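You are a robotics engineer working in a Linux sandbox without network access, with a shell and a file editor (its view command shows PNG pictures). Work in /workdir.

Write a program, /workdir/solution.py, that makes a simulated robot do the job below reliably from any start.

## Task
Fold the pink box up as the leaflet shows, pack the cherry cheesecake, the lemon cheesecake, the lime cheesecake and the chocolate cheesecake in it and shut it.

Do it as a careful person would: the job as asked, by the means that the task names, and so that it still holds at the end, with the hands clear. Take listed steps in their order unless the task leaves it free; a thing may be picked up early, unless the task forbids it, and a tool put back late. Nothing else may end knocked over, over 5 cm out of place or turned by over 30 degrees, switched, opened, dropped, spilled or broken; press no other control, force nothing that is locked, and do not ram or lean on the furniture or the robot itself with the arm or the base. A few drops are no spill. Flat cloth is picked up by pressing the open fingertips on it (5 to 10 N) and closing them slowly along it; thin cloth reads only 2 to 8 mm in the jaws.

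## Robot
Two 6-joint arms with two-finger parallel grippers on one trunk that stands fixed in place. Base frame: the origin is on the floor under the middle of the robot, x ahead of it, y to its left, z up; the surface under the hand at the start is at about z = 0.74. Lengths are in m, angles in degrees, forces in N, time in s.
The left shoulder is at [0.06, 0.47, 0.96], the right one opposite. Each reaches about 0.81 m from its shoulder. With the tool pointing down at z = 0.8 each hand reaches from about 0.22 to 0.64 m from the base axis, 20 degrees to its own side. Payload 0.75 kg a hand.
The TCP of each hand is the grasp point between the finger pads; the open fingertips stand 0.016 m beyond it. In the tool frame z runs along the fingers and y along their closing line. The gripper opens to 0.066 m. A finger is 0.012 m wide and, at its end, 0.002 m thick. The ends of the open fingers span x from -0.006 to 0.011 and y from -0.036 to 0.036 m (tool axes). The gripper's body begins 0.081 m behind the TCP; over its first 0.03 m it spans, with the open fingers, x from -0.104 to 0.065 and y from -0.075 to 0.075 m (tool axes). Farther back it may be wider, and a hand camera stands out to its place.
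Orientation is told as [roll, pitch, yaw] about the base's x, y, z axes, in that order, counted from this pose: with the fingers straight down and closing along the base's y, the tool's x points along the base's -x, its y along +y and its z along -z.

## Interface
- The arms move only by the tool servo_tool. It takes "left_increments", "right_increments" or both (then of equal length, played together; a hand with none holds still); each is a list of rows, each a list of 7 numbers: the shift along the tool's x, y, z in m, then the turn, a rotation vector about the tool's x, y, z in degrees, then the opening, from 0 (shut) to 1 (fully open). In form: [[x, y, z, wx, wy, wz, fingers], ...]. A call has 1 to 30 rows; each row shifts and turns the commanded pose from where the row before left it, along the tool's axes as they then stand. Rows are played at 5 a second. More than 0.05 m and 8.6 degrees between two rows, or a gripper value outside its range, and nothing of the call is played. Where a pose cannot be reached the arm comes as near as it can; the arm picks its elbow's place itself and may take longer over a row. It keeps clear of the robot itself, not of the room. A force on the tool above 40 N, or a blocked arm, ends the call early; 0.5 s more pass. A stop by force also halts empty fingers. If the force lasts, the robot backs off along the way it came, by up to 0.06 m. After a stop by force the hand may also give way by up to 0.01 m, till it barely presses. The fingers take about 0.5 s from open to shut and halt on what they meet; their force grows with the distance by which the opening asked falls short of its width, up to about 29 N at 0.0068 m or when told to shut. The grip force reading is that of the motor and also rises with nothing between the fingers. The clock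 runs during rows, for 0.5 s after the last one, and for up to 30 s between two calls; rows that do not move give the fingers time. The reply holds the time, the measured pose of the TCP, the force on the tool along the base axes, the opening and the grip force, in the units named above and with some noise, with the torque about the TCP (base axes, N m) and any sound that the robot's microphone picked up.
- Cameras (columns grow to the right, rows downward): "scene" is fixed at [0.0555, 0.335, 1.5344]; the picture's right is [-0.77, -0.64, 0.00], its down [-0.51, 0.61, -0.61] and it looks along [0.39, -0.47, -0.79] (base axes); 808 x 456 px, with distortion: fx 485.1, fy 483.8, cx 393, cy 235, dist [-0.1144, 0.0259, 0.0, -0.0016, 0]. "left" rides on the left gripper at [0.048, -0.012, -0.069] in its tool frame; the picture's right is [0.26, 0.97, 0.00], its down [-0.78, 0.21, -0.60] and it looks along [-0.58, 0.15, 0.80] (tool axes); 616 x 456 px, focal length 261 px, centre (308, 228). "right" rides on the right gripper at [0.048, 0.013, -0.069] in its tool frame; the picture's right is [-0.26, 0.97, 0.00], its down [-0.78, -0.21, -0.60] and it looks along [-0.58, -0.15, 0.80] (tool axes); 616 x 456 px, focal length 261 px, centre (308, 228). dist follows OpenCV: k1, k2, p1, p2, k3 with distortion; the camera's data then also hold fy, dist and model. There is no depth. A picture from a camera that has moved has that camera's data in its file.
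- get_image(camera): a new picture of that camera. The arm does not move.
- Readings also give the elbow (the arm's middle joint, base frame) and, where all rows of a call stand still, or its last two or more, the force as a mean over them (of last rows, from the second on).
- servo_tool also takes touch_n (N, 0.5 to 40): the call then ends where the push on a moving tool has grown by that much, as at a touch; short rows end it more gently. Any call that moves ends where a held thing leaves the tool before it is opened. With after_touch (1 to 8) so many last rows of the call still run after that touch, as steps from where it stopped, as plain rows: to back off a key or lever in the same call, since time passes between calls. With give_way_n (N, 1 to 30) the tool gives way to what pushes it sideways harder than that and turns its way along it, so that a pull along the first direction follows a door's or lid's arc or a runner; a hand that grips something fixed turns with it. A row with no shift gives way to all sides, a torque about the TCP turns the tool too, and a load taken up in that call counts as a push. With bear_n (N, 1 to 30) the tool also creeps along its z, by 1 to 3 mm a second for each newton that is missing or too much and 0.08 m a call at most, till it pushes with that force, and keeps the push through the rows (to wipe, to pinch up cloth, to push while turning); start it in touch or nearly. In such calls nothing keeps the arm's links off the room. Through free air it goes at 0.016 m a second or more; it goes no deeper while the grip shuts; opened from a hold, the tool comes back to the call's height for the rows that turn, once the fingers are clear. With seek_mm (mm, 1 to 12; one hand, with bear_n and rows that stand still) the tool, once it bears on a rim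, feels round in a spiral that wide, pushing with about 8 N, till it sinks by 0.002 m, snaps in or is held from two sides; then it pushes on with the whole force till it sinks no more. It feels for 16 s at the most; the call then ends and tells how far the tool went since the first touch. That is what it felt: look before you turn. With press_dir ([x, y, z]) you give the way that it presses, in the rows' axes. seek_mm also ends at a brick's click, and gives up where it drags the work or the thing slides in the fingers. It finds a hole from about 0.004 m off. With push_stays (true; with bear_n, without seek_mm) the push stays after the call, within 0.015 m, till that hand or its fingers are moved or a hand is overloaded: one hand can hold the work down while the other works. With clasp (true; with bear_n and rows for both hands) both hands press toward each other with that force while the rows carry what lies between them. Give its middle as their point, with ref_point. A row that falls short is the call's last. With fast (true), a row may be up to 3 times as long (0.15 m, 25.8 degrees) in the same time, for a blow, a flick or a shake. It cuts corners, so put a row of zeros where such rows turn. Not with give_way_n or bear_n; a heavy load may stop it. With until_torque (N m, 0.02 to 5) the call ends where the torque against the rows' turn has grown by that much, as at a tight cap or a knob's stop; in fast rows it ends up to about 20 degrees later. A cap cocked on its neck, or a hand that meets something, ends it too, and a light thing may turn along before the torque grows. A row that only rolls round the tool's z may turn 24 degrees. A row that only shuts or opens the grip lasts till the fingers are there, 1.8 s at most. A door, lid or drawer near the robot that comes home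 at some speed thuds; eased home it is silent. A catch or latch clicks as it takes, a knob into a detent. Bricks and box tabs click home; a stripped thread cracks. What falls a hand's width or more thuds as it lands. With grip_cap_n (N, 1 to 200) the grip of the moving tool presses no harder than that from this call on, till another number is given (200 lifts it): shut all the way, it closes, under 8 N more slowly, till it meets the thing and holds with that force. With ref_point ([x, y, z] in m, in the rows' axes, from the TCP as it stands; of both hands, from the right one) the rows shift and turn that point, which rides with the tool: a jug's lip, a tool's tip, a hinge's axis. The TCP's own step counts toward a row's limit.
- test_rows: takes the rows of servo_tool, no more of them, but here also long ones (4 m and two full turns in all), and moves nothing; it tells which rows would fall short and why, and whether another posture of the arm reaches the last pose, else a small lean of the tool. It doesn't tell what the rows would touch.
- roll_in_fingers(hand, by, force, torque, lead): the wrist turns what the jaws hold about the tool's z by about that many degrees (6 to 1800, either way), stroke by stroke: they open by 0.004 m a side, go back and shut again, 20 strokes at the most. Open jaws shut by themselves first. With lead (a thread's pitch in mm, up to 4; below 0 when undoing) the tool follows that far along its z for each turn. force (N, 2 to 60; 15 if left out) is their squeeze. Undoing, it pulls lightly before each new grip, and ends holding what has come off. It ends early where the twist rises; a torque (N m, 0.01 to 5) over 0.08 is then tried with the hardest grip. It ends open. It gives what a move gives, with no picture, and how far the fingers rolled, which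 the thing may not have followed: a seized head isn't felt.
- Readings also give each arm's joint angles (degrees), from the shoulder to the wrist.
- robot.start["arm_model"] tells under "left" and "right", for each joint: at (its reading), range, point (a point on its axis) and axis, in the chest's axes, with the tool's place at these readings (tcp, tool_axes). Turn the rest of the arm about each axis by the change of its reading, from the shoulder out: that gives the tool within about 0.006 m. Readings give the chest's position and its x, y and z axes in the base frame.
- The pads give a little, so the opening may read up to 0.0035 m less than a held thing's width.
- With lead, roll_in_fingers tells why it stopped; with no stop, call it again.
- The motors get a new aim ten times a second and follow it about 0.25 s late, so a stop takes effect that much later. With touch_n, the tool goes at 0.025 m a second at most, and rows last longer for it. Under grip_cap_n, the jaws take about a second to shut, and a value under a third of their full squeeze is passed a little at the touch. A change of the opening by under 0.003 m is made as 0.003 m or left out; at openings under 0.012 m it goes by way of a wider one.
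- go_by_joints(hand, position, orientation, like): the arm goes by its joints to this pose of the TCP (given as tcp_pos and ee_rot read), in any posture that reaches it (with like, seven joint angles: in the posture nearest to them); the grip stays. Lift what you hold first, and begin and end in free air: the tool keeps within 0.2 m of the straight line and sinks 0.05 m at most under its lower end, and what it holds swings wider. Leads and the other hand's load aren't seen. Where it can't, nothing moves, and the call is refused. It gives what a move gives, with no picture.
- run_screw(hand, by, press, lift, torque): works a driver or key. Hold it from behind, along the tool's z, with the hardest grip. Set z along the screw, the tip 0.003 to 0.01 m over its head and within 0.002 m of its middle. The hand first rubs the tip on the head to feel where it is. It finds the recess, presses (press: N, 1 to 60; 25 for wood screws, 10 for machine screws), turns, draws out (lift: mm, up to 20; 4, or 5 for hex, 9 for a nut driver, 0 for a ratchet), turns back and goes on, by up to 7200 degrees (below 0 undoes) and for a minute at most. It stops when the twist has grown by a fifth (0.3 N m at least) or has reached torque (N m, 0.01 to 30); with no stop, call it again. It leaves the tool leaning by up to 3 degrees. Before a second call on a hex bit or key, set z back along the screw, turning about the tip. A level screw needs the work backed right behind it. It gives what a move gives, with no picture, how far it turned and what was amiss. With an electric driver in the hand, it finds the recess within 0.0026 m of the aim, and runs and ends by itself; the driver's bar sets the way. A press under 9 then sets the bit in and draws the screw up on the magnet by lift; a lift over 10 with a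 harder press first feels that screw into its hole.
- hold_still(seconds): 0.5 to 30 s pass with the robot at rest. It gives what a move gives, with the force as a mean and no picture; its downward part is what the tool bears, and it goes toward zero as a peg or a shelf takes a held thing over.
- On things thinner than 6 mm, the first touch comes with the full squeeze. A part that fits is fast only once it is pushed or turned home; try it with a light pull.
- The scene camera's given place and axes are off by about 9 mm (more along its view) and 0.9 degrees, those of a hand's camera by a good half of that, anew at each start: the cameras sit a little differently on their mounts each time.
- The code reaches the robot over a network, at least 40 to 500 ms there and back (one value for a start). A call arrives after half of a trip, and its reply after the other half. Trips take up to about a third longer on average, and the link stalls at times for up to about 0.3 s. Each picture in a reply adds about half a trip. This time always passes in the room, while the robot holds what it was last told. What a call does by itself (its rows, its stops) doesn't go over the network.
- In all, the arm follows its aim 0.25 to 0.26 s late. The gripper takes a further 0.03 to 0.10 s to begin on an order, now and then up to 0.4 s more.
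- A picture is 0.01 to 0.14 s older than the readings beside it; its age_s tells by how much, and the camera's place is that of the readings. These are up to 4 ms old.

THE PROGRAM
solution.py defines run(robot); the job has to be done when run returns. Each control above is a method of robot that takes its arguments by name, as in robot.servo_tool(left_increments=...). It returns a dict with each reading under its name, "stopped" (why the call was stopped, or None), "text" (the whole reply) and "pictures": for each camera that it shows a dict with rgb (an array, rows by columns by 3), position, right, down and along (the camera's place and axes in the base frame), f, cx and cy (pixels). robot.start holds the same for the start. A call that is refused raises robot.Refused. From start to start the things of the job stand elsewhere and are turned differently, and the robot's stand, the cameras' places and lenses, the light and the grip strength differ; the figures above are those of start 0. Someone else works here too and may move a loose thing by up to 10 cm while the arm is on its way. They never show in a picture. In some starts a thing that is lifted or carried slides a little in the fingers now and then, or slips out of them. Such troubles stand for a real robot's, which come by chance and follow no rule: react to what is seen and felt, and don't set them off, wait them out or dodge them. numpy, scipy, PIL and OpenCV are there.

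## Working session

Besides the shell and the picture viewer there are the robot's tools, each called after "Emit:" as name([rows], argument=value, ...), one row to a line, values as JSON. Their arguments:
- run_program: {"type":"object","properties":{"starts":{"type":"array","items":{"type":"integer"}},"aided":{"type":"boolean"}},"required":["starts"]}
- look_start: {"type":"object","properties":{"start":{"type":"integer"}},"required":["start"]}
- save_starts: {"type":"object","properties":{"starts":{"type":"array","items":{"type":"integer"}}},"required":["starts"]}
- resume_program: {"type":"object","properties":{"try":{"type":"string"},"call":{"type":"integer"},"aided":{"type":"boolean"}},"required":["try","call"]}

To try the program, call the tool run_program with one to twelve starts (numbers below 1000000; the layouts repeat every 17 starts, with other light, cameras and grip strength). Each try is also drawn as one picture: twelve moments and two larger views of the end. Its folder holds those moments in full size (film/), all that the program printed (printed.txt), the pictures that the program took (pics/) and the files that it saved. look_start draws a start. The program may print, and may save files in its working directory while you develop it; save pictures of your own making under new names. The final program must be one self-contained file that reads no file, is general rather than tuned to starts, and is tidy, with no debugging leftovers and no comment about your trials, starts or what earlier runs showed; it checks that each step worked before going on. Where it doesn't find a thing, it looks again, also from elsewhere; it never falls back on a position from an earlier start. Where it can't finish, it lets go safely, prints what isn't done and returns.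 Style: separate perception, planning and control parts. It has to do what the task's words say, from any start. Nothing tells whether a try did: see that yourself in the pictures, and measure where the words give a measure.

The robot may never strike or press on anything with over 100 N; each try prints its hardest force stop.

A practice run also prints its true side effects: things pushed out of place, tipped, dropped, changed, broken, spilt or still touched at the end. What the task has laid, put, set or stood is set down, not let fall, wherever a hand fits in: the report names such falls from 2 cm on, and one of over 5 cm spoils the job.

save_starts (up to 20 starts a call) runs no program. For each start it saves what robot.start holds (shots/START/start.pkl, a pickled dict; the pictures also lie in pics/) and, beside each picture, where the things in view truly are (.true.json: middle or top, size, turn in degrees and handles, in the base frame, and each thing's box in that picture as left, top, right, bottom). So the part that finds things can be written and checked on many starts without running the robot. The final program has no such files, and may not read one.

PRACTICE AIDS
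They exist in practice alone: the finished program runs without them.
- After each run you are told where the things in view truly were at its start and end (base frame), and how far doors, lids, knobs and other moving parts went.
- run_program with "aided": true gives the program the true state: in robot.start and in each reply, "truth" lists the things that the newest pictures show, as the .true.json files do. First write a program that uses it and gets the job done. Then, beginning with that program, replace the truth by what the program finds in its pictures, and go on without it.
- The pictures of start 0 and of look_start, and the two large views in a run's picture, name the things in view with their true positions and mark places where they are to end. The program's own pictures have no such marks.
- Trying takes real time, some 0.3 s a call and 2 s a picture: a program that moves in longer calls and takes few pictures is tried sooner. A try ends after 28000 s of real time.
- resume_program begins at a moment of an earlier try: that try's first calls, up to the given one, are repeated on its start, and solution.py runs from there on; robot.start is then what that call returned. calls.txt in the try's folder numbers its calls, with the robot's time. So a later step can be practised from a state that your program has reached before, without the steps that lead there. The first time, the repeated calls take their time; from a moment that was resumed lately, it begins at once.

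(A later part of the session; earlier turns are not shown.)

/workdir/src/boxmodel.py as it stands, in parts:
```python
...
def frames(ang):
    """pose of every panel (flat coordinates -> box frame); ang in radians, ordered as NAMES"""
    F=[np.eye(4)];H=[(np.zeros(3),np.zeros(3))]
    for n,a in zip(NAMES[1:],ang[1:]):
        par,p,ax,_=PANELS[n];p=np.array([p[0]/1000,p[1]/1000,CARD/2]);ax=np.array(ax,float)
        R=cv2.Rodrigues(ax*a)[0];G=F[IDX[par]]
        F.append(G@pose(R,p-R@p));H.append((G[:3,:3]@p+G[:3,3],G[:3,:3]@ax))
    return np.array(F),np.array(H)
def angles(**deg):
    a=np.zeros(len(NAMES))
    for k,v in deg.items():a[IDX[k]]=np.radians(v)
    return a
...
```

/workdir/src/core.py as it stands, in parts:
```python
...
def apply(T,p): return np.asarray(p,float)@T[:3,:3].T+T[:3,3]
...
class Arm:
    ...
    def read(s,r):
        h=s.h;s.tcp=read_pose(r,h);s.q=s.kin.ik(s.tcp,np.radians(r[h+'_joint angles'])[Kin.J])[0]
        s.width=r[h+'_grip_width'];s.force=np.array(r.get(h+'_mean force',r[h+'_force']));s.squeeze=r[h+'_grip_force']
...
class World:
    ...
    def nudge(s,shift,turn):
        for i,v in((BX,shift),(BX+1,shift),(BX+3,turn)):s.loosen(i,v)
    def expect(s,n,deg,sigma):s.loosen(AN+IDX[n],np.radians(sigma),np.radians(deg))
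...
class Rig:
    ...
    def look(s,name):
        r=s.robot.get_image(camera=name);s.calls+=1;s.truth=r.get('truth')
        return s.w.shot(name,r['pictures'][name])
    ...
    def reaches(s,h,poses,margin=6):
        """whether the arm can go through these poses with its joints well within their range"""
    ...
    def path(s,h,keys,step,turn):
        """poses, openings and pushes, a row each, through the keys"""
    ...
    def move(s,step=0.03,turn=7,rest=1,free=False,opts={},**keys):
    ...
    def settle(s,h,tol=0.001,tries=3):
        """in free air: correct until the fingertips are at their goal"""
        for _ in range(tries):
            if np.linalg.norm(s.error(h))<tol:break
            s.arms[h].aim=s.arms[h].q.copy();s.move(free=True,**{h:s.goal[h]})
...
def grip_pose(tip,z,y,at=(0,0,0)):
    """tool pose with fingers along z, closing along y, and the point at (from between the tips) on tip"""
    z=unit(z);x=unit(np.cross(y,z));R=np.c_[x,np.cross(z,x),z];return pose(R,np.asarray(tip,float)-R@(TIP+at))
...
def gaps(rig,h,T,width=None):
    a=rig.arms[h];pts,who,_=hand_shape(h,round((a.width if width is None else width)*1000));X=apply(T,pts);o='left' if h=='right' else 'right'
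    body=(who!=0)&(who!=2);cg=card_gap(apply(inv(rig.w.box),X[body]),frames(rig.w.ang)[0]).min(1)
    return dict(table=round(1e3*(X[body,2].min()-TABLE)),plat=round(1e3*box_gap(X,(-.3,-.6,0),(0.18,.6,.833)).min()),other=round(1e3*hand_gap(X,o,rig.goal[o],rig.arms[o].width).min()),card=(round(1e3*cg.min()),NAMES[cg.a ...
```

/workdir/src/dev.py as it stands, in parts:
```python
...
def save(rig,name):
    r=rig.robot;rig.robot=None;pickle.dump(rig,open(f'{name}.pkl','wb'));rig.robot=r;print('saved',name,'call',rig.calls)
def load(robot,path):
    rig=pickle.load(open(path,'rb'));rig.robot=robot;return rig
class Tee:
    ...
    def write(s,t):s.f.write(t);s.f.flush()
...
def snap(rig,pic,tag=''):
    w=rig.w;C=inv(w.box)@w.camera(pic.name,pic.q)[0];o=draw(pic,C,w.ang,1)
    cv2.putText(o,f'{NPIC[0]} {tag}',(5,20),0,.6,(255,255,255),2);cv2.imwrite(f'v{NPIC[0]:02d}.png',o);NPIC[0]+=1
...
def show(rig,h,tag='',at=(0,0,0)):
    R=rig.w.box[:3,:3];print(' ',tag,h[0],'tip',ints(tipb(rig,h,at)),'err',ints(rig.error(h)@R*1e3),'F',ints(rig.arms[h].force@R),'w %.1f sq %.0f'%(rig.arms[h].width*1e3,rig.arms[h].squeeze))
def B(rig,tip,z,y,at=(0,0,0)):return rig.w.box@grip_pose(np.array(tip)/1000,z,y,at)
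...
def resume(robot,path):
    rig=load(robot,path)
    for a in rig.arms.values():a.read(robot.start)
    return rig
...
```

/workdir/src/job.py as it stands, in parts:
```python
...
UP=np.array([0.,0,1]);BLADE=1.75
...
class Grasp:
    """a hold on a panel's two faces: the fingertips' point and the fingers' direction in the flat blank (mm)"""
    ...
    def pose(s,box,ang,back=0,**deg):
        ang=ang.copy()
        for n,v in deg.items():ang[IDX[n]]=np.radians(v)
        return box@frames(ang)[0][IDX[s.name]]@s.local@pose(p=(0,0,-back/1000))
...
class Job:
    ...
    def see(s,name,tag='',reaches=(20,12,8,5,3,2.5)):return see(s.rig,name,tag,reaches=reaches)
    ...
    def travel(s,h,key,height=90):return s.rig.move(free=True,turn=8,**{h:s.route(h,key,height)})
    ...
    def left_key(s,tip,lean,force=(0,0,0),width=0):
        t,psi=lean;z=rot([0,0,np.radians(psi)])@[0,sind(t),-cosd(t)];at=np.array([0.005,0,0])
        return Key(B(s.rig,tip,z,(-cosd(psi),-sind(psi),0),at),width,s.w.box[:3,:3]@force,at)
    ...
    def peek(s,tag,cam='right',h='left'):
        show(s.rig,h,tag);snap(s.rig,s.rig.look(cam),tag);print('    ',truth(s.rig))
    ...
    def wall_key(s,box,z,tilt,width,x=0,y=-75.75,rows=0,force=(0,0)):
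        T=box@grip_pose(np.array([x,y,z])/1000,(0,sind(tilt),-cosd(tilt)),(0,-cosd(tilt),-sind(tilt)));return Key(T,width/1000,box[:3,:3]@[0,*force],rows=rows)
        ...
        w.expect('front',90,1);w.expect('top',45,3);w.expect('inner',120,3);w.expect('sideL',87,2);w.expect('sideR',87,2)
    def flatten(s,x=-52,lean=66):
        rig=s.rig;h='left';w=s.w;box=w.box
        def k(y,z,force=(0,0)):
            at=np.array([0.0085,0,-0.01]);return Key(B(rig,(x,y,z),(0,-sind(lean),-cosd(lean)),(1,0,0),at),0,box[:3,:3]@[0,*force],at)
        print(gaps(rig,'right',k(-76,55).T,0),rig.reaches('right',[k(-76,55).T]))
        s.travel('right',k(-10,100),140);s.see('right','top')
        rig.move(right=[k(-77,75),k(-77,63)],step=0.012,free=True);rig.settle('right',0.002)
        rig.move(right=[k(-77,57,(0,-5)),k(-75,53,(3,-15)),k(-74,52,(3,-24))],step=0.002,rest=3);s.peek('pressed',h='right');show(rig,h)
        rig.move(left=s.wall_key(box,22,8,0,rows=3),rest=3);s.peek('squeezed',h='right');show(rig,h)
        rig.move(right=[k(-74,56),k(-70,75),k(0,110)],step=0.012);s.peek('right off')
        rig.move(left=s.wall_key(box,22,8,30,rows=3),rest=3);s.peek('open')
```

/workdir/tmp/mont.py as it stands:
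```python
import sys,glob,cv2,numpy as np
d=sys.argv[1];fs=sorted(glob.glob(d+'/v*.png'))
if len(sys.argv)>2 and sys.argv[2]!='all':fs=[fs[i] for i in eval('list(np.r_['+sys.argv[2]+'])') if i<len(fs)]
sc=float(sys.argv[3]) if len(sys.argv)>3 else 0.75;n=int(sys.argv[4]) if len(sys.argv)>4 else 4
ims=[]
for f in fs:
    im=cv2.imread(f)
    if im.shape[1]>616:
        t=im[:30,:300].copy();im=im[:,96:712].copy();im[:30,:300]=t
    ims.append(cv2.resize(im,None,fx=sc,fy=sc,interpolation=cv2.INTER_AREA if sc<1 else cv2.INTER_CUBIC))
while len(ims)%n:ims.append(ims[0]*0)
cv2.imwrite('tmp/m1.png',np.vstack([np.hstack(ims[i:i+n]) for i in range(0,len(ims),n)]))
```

```bash
cd /workdir; cat src/boxmodel.py; cat o.sh; ls runs/032_start4; cat runs/032_start4/out.txt
```

```text
from base import *
CARD=0.003
def _mirror(half): return half+[(-x,y) for x,y in half[::-1]]
def _panels():
    """name -> (parent, hinge point, hinge axis, convex pieces), flat, in mm"""
    P={'base':(None,(0,0),(0,0,0),[_mirror([(81.5,-79),(81.5,79)])]),
       'front':('base',(0,-79),(-1,0,0),[_mirror([(83,-128.3),(83,-79)])]),
       'top':('front',(0,-128.3),(-1,0,0),[_mirror([(79.5,-134.8),(79.5,-128.3)])]),
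       'inner':('top',(0,-134.8),(-1,0,0),[_mirror([(76.5,-182.5),(79.5,-134.8)])]+
                [[(s*29,-182.5),(s*30,-185.7),(s*60,-185.7),(s*61,-182.5)] for s in(1,-1)]),
       'back':('base',(0,79),(1,0,0),[_mirror([(81.5,79),(81.5,128.3)])]),
       'lid':('back',(0,128.3),(1,0,0),[_mirror([(77.1,128.3),(77.1,276.2)])]),
       'flap':('lid',(0,276.2),(1,0,0),[_mirror([(72,276.2),(60.5,317)])])}
    for s,n in((1,'R'),(-1,'L')):
        f=lambda q:[[(s*x,y) for x,y in q]]
        P['side'+n]=('base',(s*81.5,0),(0,-s,0),f([(81.5,-75.75),(130.7,-75.75),(130.7,75.75),(81.5,75.75)]))
        P['fear'+n]=('side'+n,(0,-75.75),(-1,0,0),f([(85,-75.75),(85,-135.5),(119,-135.5),(129,-116),(129,-75.75)]))
        P['bear'+n]=('side'+n,(0,75.75),(1,0,0),f([(85,75.75),(129,75.75),(129,114),(119,133),(85,133)]))
        P['wing'+n]=('lid',(s*77.1,0),(0,-s,0),f([(77.1,135.5),(85,137),(92,142),(103,154),(117.5,181),(117.5,254),(77.1,269.5)]))
    return P
PANELS=_panels();NAMES=list(PANELS);IDX={n:i for i,n in enumerate(NAMES)}
SLOTS=[[(s*26.5,-75),(s*63,-75),(s*63,-70),(s*26.5,-70)] for s in(1,-1)]
def _ccw(q):
    q=np.array(q,float)/1000
    return q if np.sum(q[:,0]*np.roll(q[:,1],-1)-q[:,1]*np.roll(q[:,0],-1))>0 else q[::-1]
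def _chain(n): return [] if PANELS[n][0] is None else _chain(PANELS[n][0])+[IDX[n]]
MOVES=np.array([[j in _chain(n) for j in range(len(NAMES))] for n in NAMES],float)
def build():
    global PIECES,EDGE
    PIECES=[];rows=[]
    for i,n in enumerate(NAMES):
        for q,hole in [(q,False) for q in PANELS[n][3]]+[(q,True) for q in SLOTS if n=='base']:
            q=_ccw(q);d=np.roll(q,-1,0)-q;L=np.linalg.norm(d,axis=1);d/=L[:,None];out=np.c_[d[:,1],-d[:,0],0*L]
            if not hole:
                PIECES.append((i,np.vstack([out,[0,0,1],[0,0,-1]]),np.r_[np.sum(out[:,:2]*q,1),CARD,0],q))
            for a,e,l,o in zip(q,d,L,out):
                k=max(1,int(l/0.004))
                for t in (np.arange(k)+.5)/k*l:
                    for z,f in((0,-1),(CARD,1)): rows.append([i,*(a+e*t),z,*e,0,*(-o if hole else o),f,hole])
    EDGE=np.array(rows)
build()
def frames(ang):
    """pose of every panel (flat coordinates -> box frame); ang in radians, ordered as NAMES"""
    F=[np.eye(4)];H=[(np.zeros(3),np.zeros(3))]
    for n,a in zip(NAMES[1:],ang[1:]):
        par,p,ax,_=PANELS[n];p=np.array([p[0]/1000,p[1]/1000,CARD/2]);ax=np.array(ax,float)
        R=cv2.Rodrigues(ax*a)[0];G=F[IDX[par]]
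        F.append(G@pose(R,p-R@p));H.append((G[:3,:3]@p+G[:3,3],G[:3,:3]@ax))
    return np.array(F),np.array(H)
def angles(**deg):
    a=np.zeros(len(NAMES))
    for k,v in deg.items():a[IDX[k]]=np.radians(v)
    return a
def cast(F,eye,dirs):
    """depth factor and panel of the first hit of each ray (inf, -1 for none)"""
    best=np.full(len(dirs),np.inf);who=np.full(len(dirs),-1)
    for i,N,c,_ in PIECES:
        Nw=N@F[i,:3,:3].T;gap=c-Nw@(eye-F[i,:3,3]);den=dirs@Nw.T
        den[np.abs(den)<1e-12]=1e-12;t=gap/den
        lo=np.where(den<0,t,0).max(1);hi=np.where(den>0,t,np.inf).min(1)
        hit=(lo<hi)&(lo<best);best[hit]=lo[hit];who[hit]=i
    return best,who
class Picture:
    def __init__(s,c):
        s.rgb=np.asarray(c['rgb'],np.float32);s.given=cam_pose(c);s.h,s.w=s.rgb.shape[:2]
        s.f=np.array([c['f'],c.get('fy',c['f'])]);s.c=np.array([c['cx'],c['cy']])-0.5
        s.dist=np.array(c['dist'],float) if c.get('dist') is not None else None
        s.soft=cv2.GaussianBlur(s.rgb,(0,0),0.7)
        b=cv2.GaussianBlur(s.rgb,(0,0),1.0);L=np.log(b+4)
        s.pink=L[...,0]+L[...,2]-2*L[...,1];s.lum=b[...,0]
    def pixel(s,X):
        x=X[...,:2]/np.maximum(X[...,2:],1e-3)
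        if s.dist is not None:
            k1,k2,p1,p2,k3=s.dist;r=np.minimum(np.sum(x*x,-1),2.0);a,b=x[...,0],x[...,1]
            x=x*(1+k1*r+k2*r*r+k3*r**3)[...,None]+np.stack([2*p1*a*b+p2*(r+2*a*a),p1*(r+2*b*b)+2*p2*a*b],-1)
        return x*s.f+s.c
    def ray(s,uv):
        x=(np.asarray(uv,float)-s.c)/s.f
        if s.dist is not None: x=cv2.undistortPoints(x.reshape(-1,1,2),np.eye(3),s.dist).reshape(x.shape)
        return np.concatenate([x,np.ones(x.shape[:-1]+(1,))],-1)
    def at(s,img,uv):
        m=uv.reshape(len(uv),-1,2).astype(np.float32)
        o=cv2.remap(img,m[...,0],m[...,1],cv2.INTER_LINEAR,borderMode=cv2.BORDER_REPLICATE)
        return o.reshape(uv.shape[:-1]+img.shape[2:])
    def inside(s,uv,m=2): return (uv[...,0]>m)&(uv[...,1]>m)&(uv[...,0]<s.w-1-m)&(uv[...,1]<s.h-1-m)
def contours(pic,C,ang):
    """visible outline points of the card as seen by a camera at C (box frame)"""
    F,H=frames(ang);k=EDGE[:,0].astype(int);R=F[k,:3,:3];eye=C[:3,3]
    X=np.einsum('nij,nj->ni',R,EDGE[:,1:4])+F[k,:3,3];E=np.einsum('nij,nj->ni',R,EDGE[:,4:7])
    O=np.einsum('nij,nj->ni',R,EDGE[:,7:10]);N=R[:,:,2]*EDGE[:,10:11];V=eye-X
    keep=np.sum(N*V,1)>0
    Xc=-V@C[:3,:3];uv=pic.pixel(Xc);keep&=(Xc[:,2]>0.03)&pic.inside(uv,4)&(np.abs(Xc[:,:2]).max(1)<1.3*Xc[:,2])
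    X,E,O,N,V,k,Xc,uv,hole=(a[keep] for a in(X,E,O,N,V,k,Xc,uv,EDGE[:,11]>0))
    m=np.cross(V,E);m/=np.linalg.norm(m,axis=1)[:,None]+1e-12;m*=np.sign(np.sum(m*O,1))[:,None]
    t=pic.pixel(Xc+1e-4*E@C[:3,:3])-uv;tl=np.linalg.norm(t,axis=1)+1e-12;n=np.c_[t[:,1],-t[:,0]]/tl[:,None]
    gain=np.sum(n*(pic.pixel(Xc+1e-4*m@C[:3,:3])-uv),1)/1e-4;n*=np.sign(gain)[:,None];gain=np.abs(gain)+1e-6
    rim=np.clip(-np.sum(m*N,1),0,1)*CARD*gain
    d=np.vstack([-V,-V+m*((1.0+rim)/gain)[:,None],-V+m*((3.0+rim)/gain)[:,None]]);dep,who=cast(F,eye,d);dep=dep.reshape(3,-1);who=who.reshape(3,-1)
    dist=np.linalg.norm(V,axis=1);clear=(1-dep[0])*dist<0.0007
    outer=(who[1]<0)&(who[2]<0)|hole&(who[2]==0)&(gain>900)
    step=~outer&~hole&((np.minimum(dep[1],dep[2])-1)*dist>0.006)&(who[1]>=0)&(who[2]>=0)
    ok=clear&(outer|step)&(tl*gain**-1/1e-4>0.25)
    return dict(X=X[ok],m=m[ok],n=n[ok],uv=uv[ok],gain=gain[ok],k=k[ok],outer=outer[ok],H=H,dist=dist[ok])
def search(pic,c,reach,level):
    """offset (px) of the picture's edge from each outline point, and its weight"""
    s=np.arange(-reach-3,reach+3.01,0.5);uv=c['uv'][:,None]+s[None,:,None]*c['n'][:,None]
    if not len(uv):return np.zeros(0),np.zeros(0)
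    pk=pic.at(pic.pink,uv);lum=pic.at(pic.lum,uv);col=pic.at(pic.soft,uv);good=pic.inside(uv,1)&(lum>level[1])
    i=np.arange(6,len(s)-6);both=good[:,i-5]&good[:,i+5]&good[:,i]
    near=np.exp(-0.5*(s[i]/(reach*0.8))**2)
    drop=np.clip(pk[:,i-3]-pk[:,i+3],0,None)*(pk[:,i-5]>level[0])*(pk[:,i+5]<level[0]-0.08)*both
    g=np.log(lum+4);g2=np.log(col[...,0]+4);jump=np.abs(g2[:,i-2]-g2[:,i+2])*(pk[:,i-5]>level[0])*(pk[:,i+5]>level[0])*both
    score=np.where(c['outer'][:,None],drop,jump);j=np.argmax(score*near,1);r=np.arange(len(j));best=score[r,j];j=j+6
    a,b=col[r,j-5],col[r,j+5];w=col[r[:,None],j[:,None]+np.arange(-5,6)]
    mix=np.einsum('nsc,nc->ns',w-b[:,None],a-b)/(np.sum((a-b)**2,1)[:,None]+1e-6)
    mix=np.clip(mix,0,1);off=s[j-5]+0.5*(mix.sum(1)-0.5)
    off=np.where(c['outer'],off,s[j])
    weight=np.where(c['outer'],best>0.12,0.5*(best>0.05))
    return off,weight
def levels(pic):
    """pinkness above which a pixel is card, and brightness below which it is the robot"""
    lit=pic.lum>0.3*np.percentile(pic.lum,90)
    v=pic.pink[lit];h,e=np.histogram(v,np.arange(0.2,0.56,0.02));peak=e[np.argmax(h)]+0.01
    card=lit&(np.abs(pic.pink-peak)<0.06)
    return peak-0.13,0.25*np.median(pic.lum[card]) if card.any() else 30
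def refine(pic,C,ang,free=(),reaches=(12,8,5,3,2,2),prior=None):
    """camera pose in the box frame and fold angles that put the outline on the picture's edges"""
    C=C.copy();ang=ang.copy();level=levels(pic);fi=[IDX[n] for n in free];C0=C.copy();a0=ang.copy()
    W=np.diag(1/np.r_[[0.03]*3,[0.15]*3,[0.5]*len(fi)]**2)
    for reach in reaches:
        c=contours(pic,C,ang);off,w=search(pic,c,reach,level)
        J=np.c_[-c['m'],-np.cross(c['X']-C[:3,3],c['m'])]
        for j in fi: J=np.c_[J,np.sum(np.cross(c['H'][j,1],c['X']-c['H'][j,0])*c['m'],1)*MOVES[c['k'],j]]
        J=J*c['gain'][:,None];d=np.zeros(J.shape[1]);now=np.r_[C[:3,3]-C0[:3,3],rotvec(C[:3,:3]@C0[:3,:3].T),(ang-a0)[fi]]
        for it in range(6):
            r=off-J@d;u=w/(1+(r/(reach/4*(2 if it==0 else 1)))**2)**2
            A=J.T@(J*u[:,None])+W;d=np.linalg.solve(A,J.T@(u*off)-W@now)
        C[:3,3]+=d[:3];C[:3,:3]=rot(d[3:6])@C[:3,:3];ang[fi]+=d[6:]
    r=off-J@d
    return C,ang,dict(c=c,r=r,w=w,n=int(np.sum((w>0)&(np.abs(r)<1))),of=len(r),rms=float(np.sqrt(np.mean(r[(w>0)&(np.abs(r)<1.5)]**2))),cov=np.linalg.inv(A))
def draw(pic,C,ang,z=2,fit=None):
    o=cv2.resize(np.clip(pic.rgb[...,::-1]*1.15,0,255).astype(np.uint8),None,fx=z,fy=z,interpolation=cv2.INTER_CUBIC)
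    c=contours(pic,C,ang)
    for uv,ou in zip(c['uv'],c['outer']): cv2.circle(o,tuple(((uv+.5)*z-.5).round().astype(int)),1,(0,255,0) if ou else (255,255,0),-1)
    return o
#!/bin/bash
d=$(ls -d /workdir/runs/* | tail -1); cd /workdir; cut -c1-${W:-210} $d/out.txt; [ -n "$1" ] && python3 tmp/mont.py $d "$@"; true
calls.txt
closed.pkl
drawn.pkl
film
film.png
out.txt
pics
printed.txt
solution.py
v00.png
v01.png
v02.png
v03.png
v04.png
v05.png
v06.png
saved drawn call 258
{'table': 35, 'plat': 163, 'other': 3, 'card': (14, 'sideL')} True
0 top r 24/33 E(368 -118 182) sR87 sL87 bR89 bL89 fR88 fL90 F90 T39 I123 | T(373 -117 183) sL87 bL88 fL90 F90 T39 I123
  pressed r tip [-52 -87 56] err [-0 -1 0] F [-1 -5 22] w 0.0 sq 18
     T(369 -117 183) sL87 bL88 fL90 F90 T46 I119
   l tip [3 -73 30] err [1 -1 8] F [1 0 -4] w 15.0 sq 3
  squeezed r tip [-53 -86 55] err [-1 1 -1] F [-1 -4 22] w 0.0 sq 17
     T(371 -119 183 tilt 1) sL88 bL88 fL90 F90 T56 I122
   l tip [3 -74 29] err [0 0 7] F [7 -10 5] w 9.5 sq 20
  right off l tip [2 -73 29] err [-0 1 7] F [5 -8 3] w 9.0 sq 19
     T(371 -120 183 tilt 2) sL88 bL88 fL90 F90 T60 I119
  open l tip [1 -73 27] err [-1 1 5] F [5 -8 3] w 30.2 sq 0
     T(371 -114 183) sL88 bL88 fL89 F87 T43 I103
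saved closed call 273
```

```bash
cd /workdir; cat tmp/mont.py; python3 tmp/mont.py runs/032_start4 0,1,2,4,5,6 0.8 3; ls start0 start0/pics
```

```text
import sys,glob,cv2,numpy as np
d=sys.argv[1];fs=sorted(glob.glob(d+'/v*.png'))
if len(sys.argv)>2 and sys.argv[2]!='all':fs=[fs[i] for i in eval('list(np.r_['+sys.argv[2]+'])') if i<len(fs)]
sc=float(sys.argv[3]) if len(sys.argv)>3 else 0.75;n=int(sys.argv[4]) if len(sys.argv)>4 else 4
ims=[]
for f in fs:
    im=cv2.imread(f)
    if im.shape[1]>616:
        t=im[:30,:300].copy();im=im[:,96:712].copy();im[:30,:300]=t
    ims.append(cv2.resize(im,None,fx=sc,fy=sc,interpolation=cv2.INTER_AREA if sc<1 else cv2.INTER_CUBIC))
while len(ims)%n:ims.append(ims[0]*0)
cv2.imwrite('tmp/m1.png',np.vstack([np.hstack(ims[i:i+n]) for i in range(0,len(ims),n)]))
start0:
pics

start0/pics:
000_left.json
000_left.png
000_right.json
000_right.png
000_scene.json
000_scene.png
```

View /workdir/tmp/m1.png

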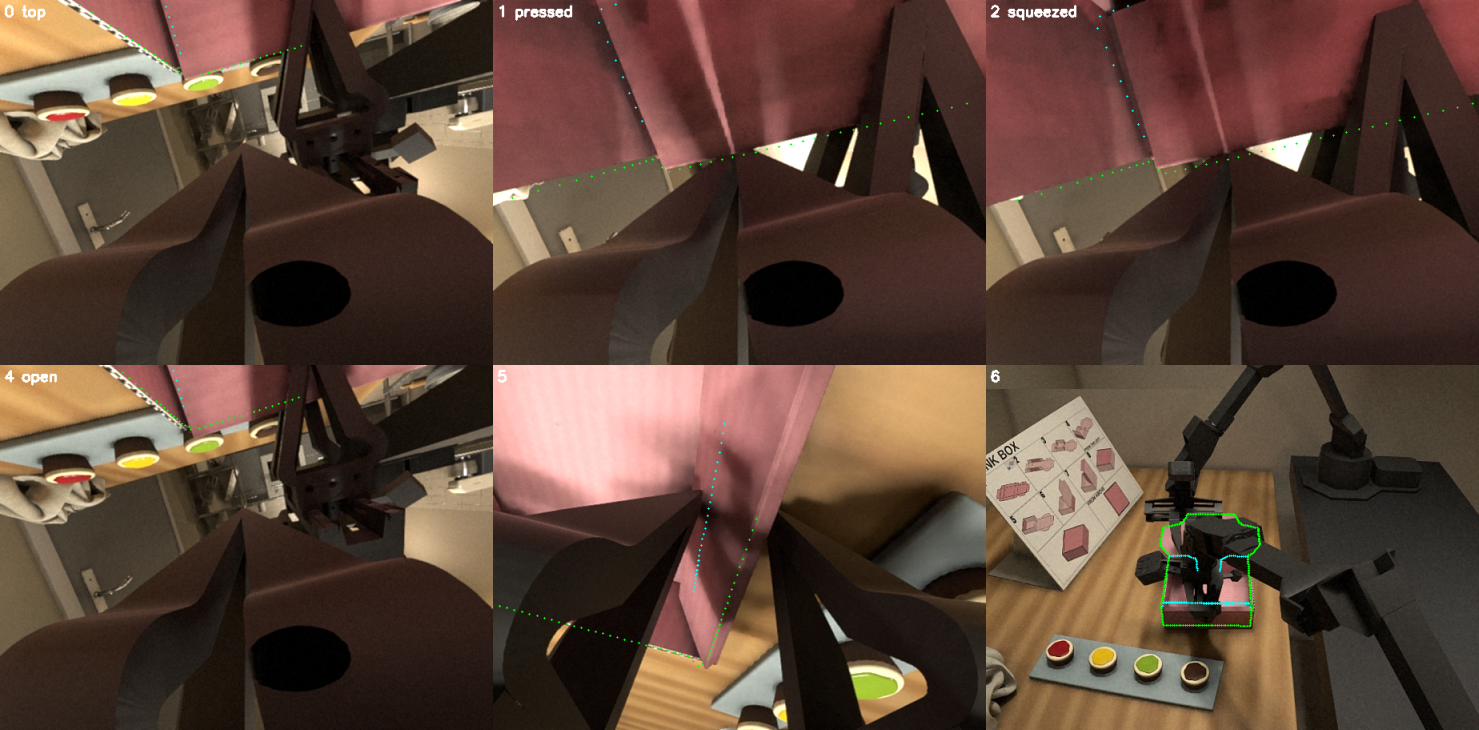

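```bash
cd /workdir; cat > solution.py <<'E'
import sys;sys.path.insert(0,'/workdir/src')
from job import *
def run(robot):
    rig=resume(robot,'/workdir/runs/032_start4/drawn.pkl');w=rig.w;j=Job(rig);h='left';box=w.box
    k=lambda z,ww,f=0,t=3,**o:j.wall_key(box,z,t,ww,force=(0,-f),**o)
    rig.move(left=k(36,16,rows=3),step=0.004);j.peek('up')
    for cap in (8,14,200):
        rig.move(left=k(36,0,rows=3),rest=3,opts=dict(grip_cap_n=cap));j.peek(f'sq {cap}')
        rig.move(left=[k(30,0,12),k(20,0,22)],step=0.003,rest=3);j.peek('down')
        rig.move(left=[k(10,0,26)],step=0.003,rest=3);j.peek('down2')
        rig.move(left=[k(20,15,rows=3),k(36,17)],step=0.005);j.peek('up')
E
```

```text
(no output)
```

Emit:
resume_program(try="032_start4", call=258, aided=true)

```text
start 4: the program ran to its end; ended at 528 s after 26 calls; force stops 1, the hardest at 40 N; side effects: cake box front is still touched; cake box inner is still touched; picture: runs/033_start4/film.png
truly, at the start (base frame, m): pink box middle [0.416, -0.178, 0.741], turned -168.0 degrees; cherry cheesecake middle [0.618, 0.057, 0.762], turned 82.0 degrees; pink box inside top [0.417, -0.18, 0.743], turned -168.0 degrees; lemon cheesecake middle [0.539, 0.069, 0.762], turned 132.0 degrees; lime cheesecake middle [0.459, 0.08, 0.762], turned -178.0 degrees; chocolate cheesecake middle [0.38, 0.091, 0.762], turned -128.0 degrees; pink box right side middle [0.313, -0.2, 0.741], turned to -0.0 degrees (shut 90.0, open 0.0); pink box inner wall middle [0.383, -0.022, 0.741], turned to 0.0 degrees (shut 90.0, open 0.0); pink box right back ear middle [0.334, -0.301, 0.741], turned to 0.0 degrees (shut 90.0, open 0.0); cake board middle [0.499, 0.074, 0.745], turned 82.0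 degrees; pink box back wall middle [0.438, -0.279, 0.741], turned to -0.0 degrees (shut 90.0, open 0.0); pink box wall top middle [0.389, -0.049, 0.741], turned to -0.0 degrees (shut 90.0, open 0.0); pink box right front ear middle [0.291, -0.097, 0.741], turned to -0.0 degrees (shut 90.0, open 0.0); pink box front wall middle [0.395, -0.076, 0.741], turned to -0.0 degrees (shut 90.0, open 0.0); pink box left side middle [0.52, -0.156, 0.741], turned to -0.0 degrees (shut 90.0, open 0.0); pink box right lid wing middle [0.365, -0.399, 0.741], turned to 0.0 degrees (shut 90.0, open 0.0)
truly, at the end (base frame, m): pink box middle [0.367, -0.112, 0.741], turned -178.0 degrees; cherry cheesecake middle [0.618, 0.057, 0.762], turned 82.0 degrees; pink box inside top [0.367, -0.114, 0.743], turned -178.0 degrees; lemon cheesecake middle [0.539, 0.069, 0.762], turned 132.0 degrees; lime cheesecake middle [0.459, 0.08, 0.762], turned -178.0 degrees; chocolate cheesecake middle [0.38, 0.091, 0.762], turned -128.0 degrees; pink box front wall middle [0.363, -0.033, 0.766], turned to 90.3 degrees (shut 90.0, open 0.0); pink box inner wall middle [0.364, -0.041, 0.77], turned to 118.1 degrees (shut 90.0, open 0.0); pink box wall top middle [0.364, -0.037, 0.792], turned to 59.1 degrees (shut 90.0, open 0.0); pink box left back ear middle [0.425, -0.187, 0.767], turned to 87.9 degrees (shut 90.0, open 0.0); pink box right back ear middle [0.315, -0.191, 0.767], turned to 88.7 degrees (shut 90.0, open 0.0); pink box left side middle [0.449, -0.109, 0.766], turned to 88.0 degrees (shut 90.0, open 0.0); pink box back wall middle [0.371, -0.216, 0.742], turned to 0.1 degrees (shut 90.0, open 0.0); pink box right side middle [0.285, -0.116, 0.766], turned to 87.9 degrees (shut 90.0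, open 0.0); pink box lid middle [0.376, -0.314, 0.742], turned to -0.1 degrees (shut 90.0, open 0.0); cake board middle [0.499, 0.074, 0.745], turned 82.0 degrees
truly, parts that move: pink box right side turns from 90 (shut) to 0 (open) degrees: -0 at the start, -0 to 88 on the way, 87.9 at the end; pink box inner wall turns from 90 (shut) to 0 (open) degrees: 0 at the start, 0 to 125.5 on the way, 118.1 at the end; pink box right back ear turns from 90 (shut) to 0 (open) degrees: 0 at the start, 0 to 89.2 on the way, 88.7 at the end; pink box back wall turns from 90 (shut) to 0 (open) degrees: -0 at the start, -2.5 to 0.9 on the way, 0.1 at the end; pink box wall top turns from 90 (shut) to 0 (open) degrees: -0 at the start, -0 to 61.6 on the way, 59.1 at the end; pink box right front ear turns from 90 (shut) to 0 (open) degrees: -0 at the start, -0 to -0 on the way, -0 at the end; pink box front wall turns from 90 (shut) to 0 (open) degrees: -0 at the start, -0 to 90.6 on the way, 90.3 at the end; pink box left side turns from 90 (shut) to 0 (open) degrees: -0 at the start, -0 to 88.1 on the way, 88 at the end
```

```bash
cd /workdir; ./o.sh
```

```text
  up l tip [1 -78 34] err [1 -2 -2] F [6 -10 0] w 17.5 sq 6
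     T(369 -111 183 tilt 2) sR87 sL87 bR89 bL88 F90 T33 I126
  sq 8 l tip [1 -77 33] err [1 -2 -3] F [6 -10 1] w 17.4 sq 6
     T(369 -112 182 tilt 2) sR87 sL87 bR89 bL88 F90 T33 I126
  down l tip [2 -83 4] err [2 -7 -16] F [-1 -0 18] w 16.6 sq 7
     T(368 -107 183) sR88 sL88 bR89 bL88 F90 T46 I123
  down2 l tip [2 -83 4] err [2 -7 -6] F [2 -5 32] w 16.6 sq 7
     T(368 -107 183) sR88 sL88 bR89 bL88 F90 T46 I123
  up l tip [-0 -75 39] err [-0 1 3] F [-0 0 -3] w 21.1 sq 5
     T(371 -113 182 tilt 4) sR88 sL88 bR89 bL88 F90 T37 I125 B-2
  sq 14 l tip [-0 -74 41] err [-0 2 5] F [-3 6 -2] w 12.7 sq 11
     T(371 -118 183 tilt 5) sR88 sL88 bR89 bL88 F91 T50 I124 B-2
  down l tip [5 -83 4] err [5 -7 -16] F [-0 0 22] w 8.5 sq 12
     T(365 -111 183) sR88 sL88 bR89 bL88 F90 T59 I120
  down2 l tip [5 -83 4] err [5 -7 -6] F [3 -6 33] w 8.5 sq 12
     T(365 -111 183) sR88 sL88 bR89 bL88 F90 T60 I120
  up l tip [-1 -73 41] err [-1 3 5] F [-6 11 -2] w 16.3 sq 2
     T(371 -117 182 tilt 6) sR88 sL88 bR89 bL88 F90 T51 I119
  sq 200 l tip [0 -75 42] err [0 1 6] F [-2 4 -0] w 8.6 sq 22
     T(371 -119 182 tilt 1) sR88 sL88 bR89 bL88 F90 T60 I119
  down l tip [5 -84 5] err [5 -8 -15] F [-2 2 22] w 8.5 sq 22
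     T(366 -110 183) sR88 sL88 bR89 bL88 F90 T61 I118
  down2 l tip [4 -83 5] err [4 -8 -5] F [4 -7 31] w 8.5 sq 22
     T(366 -111 183 tilt 1) sR88 sL88 bR89 bL88 F90 T62 I118
  ! 528.2 ['stopped in row 2 (left hand): the force on the tool passed its limit at 40 N (the readings are from after the stop); the commanded pose is now the measured one']
  up l tip [4 -83 4] err [0 0 0] F [-1 3 6] w 14.8 sq 0
     T(367 -112 182) sR88 sL88 bR89 bL88 F90 T59 I118
```

```bash
cd /workdir; cat > solution.py <<'E'
import sys;sys.path.insert(0,'/workdir/src')
from job import *
def run(robot):
    rig=resume(robot,'/workdir/runs/032_start4/drawn.pkl');w=rig.w;j=Job(rig);h='left';box=w.box
    kl=lambda z,ww,f=0,t=8,x=0,y=-75.75,**o:j.wall_key(box,z,t,ww,x=x,y=y,force=(0,-f),**o)
    rig.move(left=kl(22,0,rows=3),rest=3);rig.move(left=kl(14,0,6),step=0.003);j.peek('sq')
    x=-52;lean=66
    def k(y,z,force=(0,0)):
        at=np.array([0.0085,0,-0.01]);return Key(B(rig,(x,y,z),(0,-sind(lean),-cosd(lean)),(1,0,0),at),0,box[:3,:3]@[0,*force],at)
    j.travel('right',k(-10,100),140);j.see('right','top');box=w.box;show(rig,h)
    rig.move(right=[k(-77,75),k(-77,63)],step=0.012,free=True);rig.settle('right',0.002);save(rig,'over')
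    rig.move(right=[k(-77,55,(0,-5)),k(-77,52,(0,-15)),k(-77,50,(0,-26))],step=0.002,rest=3);j.peek('pressed',h='right');show(rig,h)
    rig.move(left=kl(14,0,0,rows=3),rest=3,opts=dict(grip_cap_n=3));j.peek('light',h='right');show(rig,h)
    rig.move(right=[k(-72,50,(3,-26))],step=0.002,rest=3);j.peek('drag',h='right');show(rig,h)
    rig.move(left=kl(14,13,0,rows=3),rest=3,opts=dict(grip_cap_n=200));j.peek('13',h='right');show(rig,h)
    rig.move(left=kl(14,0,0,rows=3),rest=3,opts=dict(grip_cap_n=8));j.peek('sq8',h='right');show(rig,h)
    rig.move(right=[k(-74,56),k(-70,75),k(0,110)],step=0.012);j.peek('right off')
    rig.move(left=kl(14,30,rows=3),rest=3,opts=dict(grip_cap_n=200));j.peek('open')
E
```

```text
(no output)
```

Emit:
resume_program(try="032_start4", call=258, aided=true)

```text
start 4: the program ran to its end; ended at 533 s after 24 calls; force stops 0; side effects: none; picture: runs/034_start4/film.png
truly, at the start (base frame, m): pink box middle [0.416, -0.178, 0.741], turned -168.0 degrees; cherry cheesecake middle [0.618, 0.057, 0.762], turned 82.0 degrees; pink box inside top [0.417, -0.18, 0.743], turned -168.0 degrees; lemon cheesecake middle [0.539, 0.069, 0.762], turned 132.0 degrees; lime cheesecake middle [0.459, 0.08, 0.762], turned -178.0 degrees; chocolate cheesecake middle [0.38, 0.091, 0.762], turned -128.0 degrees; pink box right side middle [0.313, -0.2, 0.741], turned to -0.0 degrees (shut 90.0, open 0.0); pink box inner wall middle [0.383, -0.022, 0.741], turned to 0.0 degrees (shut 90.0, open 0.0); pink box right back ear middle [0.334, -0.301, 0.741], turned to 0.0 degrees (shut 90.0, open 0.0); cake board middle [0.499, 0.074, 0.745], turned 82.0 degrees; pink box back wall middle [0.438, -0.279, 0.741], turned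 to -0.0 degrees (shut 90.0, open 0.0); pink box wall top middle [0.389, -0.049, 0.741], turned to -0.0 degrees (shut 90.0, open 0.0); pink box right front ear middle [0.291, -0.097, 0.741], turned to -0.0 degrees (shut 90.0, open 0.0); pink box front wall middle [0.395, -0.076, 0.741], turned to -0.0 degrees (shut 90.0, open 0.0); pink box left side middle [0.52, -0.156, 0.741], turned to -0.0 degrees (shut 90.0, open 0.0); pink box right lid wing middle [0.365, -0.399, 0.741], turned to 0.0 degrees (shut 90.0, open 0.0)
truly, at the end (base frame, m): pink box middle [0.374, -0.121, 0.742], turned -178.0 degrees; cherry cheesecake middle [0.618, 0.057, 0.762], turned 82.0 degrees; pink box inside top [0.374, -0.122, 0.743], turned -178.0 degrees; lemon cheesecake middle [0.539, 0.069, 0.762], turned 132.0 degrees; lime cheesecake middle [0.459, 0.08, 0.762], turned -178.0 degrees; chocolate cheesecake middle [0.38, 0.091, 0.762], turned -128.0 degrees; pink box front wall middle [0.372, -0.041, 0.766], turned to 89.5 degrees (shut 90.0, open 0.0); pink box inner wall middle [0.372, -0.048, 0.767], turned to 97.1 degrees (shut 90.0, open 0.0); pink box wall top middle [0.372, -0.045, 0.791], turned to 82.0 degrees (shut 90.0, open 0.0); pink box left front ear middle [0.425, -0.043, 0.767], turned to 89.6 degrees (shut 90.0, open 0.0); pink box left side middle [0.456, -0.118, 0.766], turned to 88.9 degrees (shut 90.0, open 0.0); pink box right side middle [0.292, -0.123, 0.766], turned to 88.9 degrees (shut 90.0, open 0.0); pink box left back ear middle [0.431, -0.196, 0.767], turned to 88.1 degrees (shut 90.0, open 0.0); pink box back wall middle [0.377, -0.224, 0.742], turned to -0.4 degrees (shut 90.0, open 0.0); cake board middle [0.499, 0.074, 0.745], turned 82.0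 degrees; pink box lid middle [0.38, -0.323, 0.741], turned to 0.3 degrees (shut 90.0, open 0.0)
truly, parts that move: pink box right side turns from 90 (shut) to 0 (open) degrees: -0 at the start, -0 to 88.9 on the way, 88.9 at the end; pink box inner wall turns from 90 (shut) to 0 (open) degrees: 0 at the start, 0 to 123.2 on the way, 97.1 at the end; pink box right back ear turns from 90 (shut) to 0 (open) degrees: 0 at the start, 0 to 89.2 on the way, 89.1 at the end; pink box back wall turns from 90 (shut) to 0 (open) degrees: -0 at the start, -2.5 to 0.1 on the way, -0.4 at the end; pink box wall top turns from 90 (shut) to 0 (open) degrees: -0 at the start, -0 to 83.7 on the way, 82 at the end; pink box right front ear turns from 90 (shut) to 0 (open) degrees: -0 at the start, -0 to -0 on the way, -0 at the end; pink box front wall turns from 90 (shut) to 0 (open) degrees: -0 at the start, -0 to 90.5 on the way, 89.5 at the end; pink box left side turns from 90 (shut) to 0 (open) degrees: -0 at the start, -0 to 88.9 on the way, 88.9 at the end
```

```bash
cd /workdir; ./o.sh
```

```text
  sq l tip [-4 -73 27] err [-4 3 13] F [4 -7 18] w 10.0 sq 14
     T(374 -121 183 tilt 2) sR88 sL88 bR89 bL88 F90 T55 I122
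1 top r 4/19 E(370 -120 181) sR87 sL86 bR89 bL89 fR88 fL90 F90 T61 I119 | T(375 -123 183 tilt 4) sL88 bL88 fL90 F90 T61 I119
   l tip [-0 -72 26] err [-5 3 12] F [3 -7 17] w 8.8 sq 21
saved over call 268
  pressed r tip [-55 -90 56] err [-3 -0 2] F [1 4 26] w 0.0 sq 15
     T(376 -122 183 tilt 9) sL88 bL88 fL90 F90 T65 I115 B-2
   l tip [-2 -75 23] err [-6 1 9] F [2 -6 16] w 8.3 sq 19
  ! 520.7 ['heard: click, click']
  light r tip [-54 -90 55] err [-2 -0 1] F [1 2 25] w 0.0 sq 15
     T(376 -122 183 tilt 9) sL89 bL88 fL90 F90 T83 I98 B-2
   l tip [0 -74 16] err [0 2 2] F [6 -7 3] w 9.4 sq 2
  drag r tip [-54 -86 55] err [-2 -1 1] F [-3 -4 26] w 0.0 sq 15
     T(374 -121 182 tilt 4) sL89 bL88 fL90 F90 T83 I98 B-2
   l tip [0 -74 16] err [0 2 2] F [4 -3 1] w 9.9 sq 3
  13 r tip [-54 -85 55] err [-2 -0 1] F [-2 -2 27] w 0.0 sq 15
     T(374 -121 182 tilt 2) sL89 bL88 fL90 F90 T83 I97 B-2
   l tip [-1 -75 15] err [-1 1 1] F [1 1 2] w 13.3 sq 1
  sq8 r tip [-54 -84 55] err [-2 0 1] F [-3 -4 26] w 0.0 sq 15
     T(374 -121 182 tilt 2) sL89 bL88 fL90 F90 T84 I97 B-2
   l tip [-1 -73 15] err [-1 2 1] F [1 2 4] w 9.6 sq 12
  right off l tip [-1 -74 15] err [-1 1 1] F [2 -3 5] w 9.2 sq 11
     T(374 -120 182 tilt 4) sL89 bL88 fL90 F90 T84 I97 B-2
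  open l tip [-2 -76 14] err [-2 -0 -0] F [-1 2 1] w 30.2 sq 0
     T(374 -121 182) sL89 bL88 fL90 F90 T82 I97
```

```bash
cd /workdir; ls shots | tr '\n' ' '; ls shots/4 shots/4/pics; python3 - <<'E'
import json,glob
t=json.load(open(glob.glob('shots/4/pics/*scene.true.json')[0]))
t=t if isinstance(t,list) else t.get('things',t)
for x in t:
    if not x['name'].startswith('pink box '):print(x)
for s in range(17):
    f=glob.glob(f'shots/{s}/pics/*.true.json');o={}
    for g in f:
        t=json.load(open(g));t=t if isinstance(t,list) else t.get('things',t)
        for x in t:
            if 'leaf' in x['name'] or 'board' in x['name']:o[x['name']]=(x.get('centre'),x.get('yaw'),x.get('size'))
    print(s,o)
E
```

```text
0 1 10 11 12 13 14 15 16 2 3 4 5 6 7 8 9 shots/4:
pics
start.pkl

shots/4/pics:
000_left.json
000_left.png
000_left.true.json
000_right.json
000_right.png
000_right.true.json
000_scene.json
000_scene.png
000_scene.true.json
{'name': 'pink box', 'centre': [0.416, -0.178, 0.741], 'size': [0.163, 0.158, 0.003], 'yaw': -168.0, 'tilt': 0, 'foot_top_z': [0.74, 0.743], 'box': [300, 237, 407, 304]}
{'name': 'cherry cheesecake', 'centre': [0.618, 0.057, 0.762], 'size': [0.048, 0.048, 0.024], 'yaw': 82.0, 'tilt': 0, 'foot_top_z': [0.75, 0.774], 'box': [170, 343, 206, 377]}
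{'name': 'lemon cheesecake', 'centre': [0.539, 0.069, 0.762], 'size': [0.048, 0.048, 0.024], 'yaw': 132.0, 'tilt': 0, 'foot_top_z': [0.75, 0.774], 'box': [224, 352, 261, 387]}
{'name': 'lime cheesecake', 'centre': [0.459, 0.08, 0.762], 'size': [0.048, 0.048, 0.024], 'yaw': -178.0, 'tilt': 0, 'foot_top_z': [0.75, 0.774], 'box': [280, 361, 317, 397]}
{'name': 'chocolate cheesecake', 'centre': [0.38, 0.091, 0.762], 'size': [0.048, 0.048, 0.024], 'yaw': -128.0, 'tilt': 0, 'foot_top_z': [0.75, 0.774], 'box': [338, 370, 376, 406]}
{'name': 'cake board', 'centre': [0.499, 0.074, 0.745], 'size': [0.1, 0.32, 0.01], 'yaw': 82.0, 'tilt': 0, 'foot_top_z': [0.74, 0.75], 'box': [148, 336, 394, 433]}
0 {'cake board': ([0.418, 0.127, 0.745], -110.0, [0.1, 0.32, 0.01])}
1 {'cake board': ([0.48, 0.083, 0.745], -92.0, [0.1, 0.32, 0.01])}
2 {}
3 {'cake board': ([0.43, 0.152, 0.745], 76.0, [0.1, 0.32, 0.01])}
4 {'cake board': ([0.499, 0.074, 0.745], 82.0, [0.1, 0.32, 0.01])}
5 {'cake board': ([0.413, 0.04, 0.745], -99.0, [0.1, 0.32, 0.01])}
6 {}
7 {'cake board': ([0.398, 0.116, 0.745], -80.0, [0.1, 0.32, 0.01])}
8 {'cake board': ([0.444, 0.098, 0.745], -92.0, [0.1, 0.32, 0.01])}
9 {}
10 {}
11 {'cake board': ([0.42, 0.166, 0.745], -97.0, [0.1, 0.32, 0.01])}
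12 {}
13 {'cake board': ([0.445, 0.173, 0.745], 85.0, [0.1, 0.32, 0.01])}
14 {'cake board': ([0.425, 0.052, 0.745], 63.0, [0.1, 0.32, 0.01])}
15 {'cake board': ([0.416, 0.068, 0.745], -85.0, [0.1, 0.32, 0.01])}
16 {'cake board': ([0.41, 0.132, 0.745], -87.0, [0.1, 0.32, 0.01])}
```

View /workdir/start0/pics/000_scene.png

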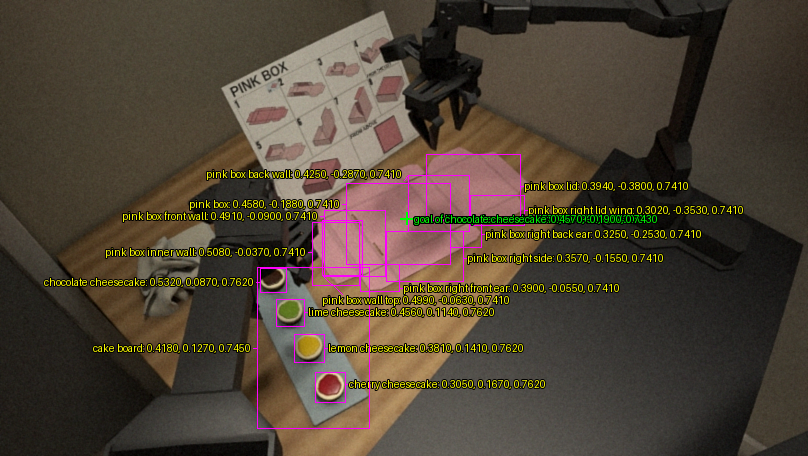

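```bash
cd /workdir; python3 - <<'E'
s=open('src/job.py').read()
s=s[:s.index('    def flatten(')]+'''    def ridge_key(s,box,y,z,force=(0,0),x=-55,lean=68):
        at=np.array([0.0085,0,-0.01]);return Key(box@grip_pose(np.array([x,y,z])/1000,(0,-sind(lean),-cosd(lean)),(1,0,0),at),0,box[:3,:3]@[0,*force],at)
    def lock(s):
        rig=s.rig;w=s.w;box=w.box;kl=lambda ww,**o:s.wall_key(box,20,6,ww,**o);k=lambda *a:s.ridge_key(box,*a)
        rig.move(left=kl(0,rows=3),rest=3);rig.move(left=kl(0,rows=2),rest=3,opts=dict(grip_cap_n=10));s.peek('sq')
        print(gaps(rig,'right',k(-76,55).T,0),rig.reaches('right',[k(-76,55).T]))
        s.travel('right',k(-10,100),140)
        rig.move(right=[k(-77,75),k(-77,63)],step=0.012,free=True);rig.settle('right',0.002);rig.text=''
        rig.move(right=[k(-77,55,(0,-5)),k(-76,52,(1,-15)),k(-75,50,(2,-24))],step=0.002,rest=3);s.peek('pressed',h='right')
        for i in range(3):
            if 'click' in rig.text:break
            rig.move(left=kl(0,rows=3),rest=3,opts=dict(grip_cap_n=3));s.peek('light',h='right')
            if 'click' in rig.text:break
            rig.move(left=kl(0,rows=3),rest=3,opts=dict(grip_cap_n=200))
        rig.move(right=[k(-74,56),k(-70,75),k(0,110)],step=0.012);s.peek('right off')
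        for n,v in dict(front=90,top=83,inner=97,sideL=89,sideR=89,fearL=90,fearR=90).items():w.expect(n,v,0.5)
    def chain_key(s,box,back,lid,off=0):
        F=frames(angles(back=back,lid=lid))[0][IDX['lid']];tip=apply(F,(0,0.292,-off/1000))
        return Key(box@grip_pose(tip,(0,-1,-1),(-1,0,0)),0)
    def raise_back(s,tip=15):
        rig=s.rig;w=s.w
        rig.move(left=s.wall_key(w.box,22,6,25,rows=3),opts=dict(grip_cap_n=200))
        s.travel('right',Key(B(rig,(0,250,150),(0,-.4,-1),(-1,0,0)),0),140);w.nudge(.005,.03);s.see('right','lid');box=w.box
        rig.move(left=s.wall_key(box,22,6,0,rows=3),rest=2)
        def tilted(a):
            R=rot([np.radians(a),0,0]);p=np.array([0,-0.0805,0]);return box@pose(R,p-R@p)
        def low(y,z):return Key(B(rig,(0,y,z),(0,-1,-1),(-1,0,0)),0)
        rig.move(right=[low(345,110),low(345,30)],free=True)
        rig.move(left=[s.wall_key(tilted(a),22,6,0) for a in(3,6,9)]);s.peek('tilted')
        rig.move(right=low(288,22),step=0.012);s.peek('under')
        rig.move(left=[s.wall_key(tilted(a),22,6,0) for a in(6,3,0)],right=[s.chain_key(box,a,0) for a in(10,15,20)],step=0.015)
        rig.move(right=[s.chain_key(box,a,8) for a in range(20,91,7)]);s.peek('90')
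        rig.move(right=[s.chain_key(box,91,a) for a in(15,22,30)],rest=15);s.peek('120')
        rig.move(right=[s.chain_key(box,91,a) for a in(20,10)]+[s.chain_key(box,a,5) for a in range(85,29,-8)]+[low(350,125),low(350,260)]);s.peek('off')
        w.expect('back',45,8);w.expect('lid',8,6)
    def pin_left(s,tip=(0,-15,3),lean=20,press=15):
        rig=s.rig;h='left';tip=np.array(tip,float)
        def key(up,f=0):return s.left_key(tip+UP*up,(lean,0),-f*UP,0.06)
        s.travel(h,key(70),110);s.see(h,'pin')
        rig.move(left=key(8),step=0.015,free=True);rig.settle(h,0.002);rig.move(left=[key(0,4),key(0,press)],step=0.004);show(rig,h,'pins')
def wing_grasp(name,sign,lean=20):
    sx=1 if name[-1]=='R' else -1;return Grasp(name,(sx*102,240),(-sx*sind(lean),-cosd(lean)),sign)
def flap_grasp(sign,lean=0):return Grasp('flap',(0,297),(-sind(lean),-cosd(lean)),sign)
'''
open('src/job.py','w').write(s)
E
cat > solution.py <<'E'
import sys;sys.path.insert(0,'/workdir/src')
from job import *
def run(robot):
    rig=resume(robot,'/workdir/runs/032_start4/drawn.pkl');w=rig.w;j=Job(rig);h='left'
    j.lock();save(rig,'locked');j.raise_back();save(rig,'back');snap(rig,rig.look('scene'))
    rig.move(left=[j.wall_key(w.box,22,6,30,rows=3),j.wall_key(w.box,80,6,30)]);j.pin_left();save(rig,'pinned')
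    j.travel('right',Key(B(rig,(0,300,260),(0,-.6,-1),(-1,0,0)),0),260);j.see('right','chain',(40,30,20,12,8,5,3,2.5));save(rig,'seen')
E
```

```text
(no output)
```

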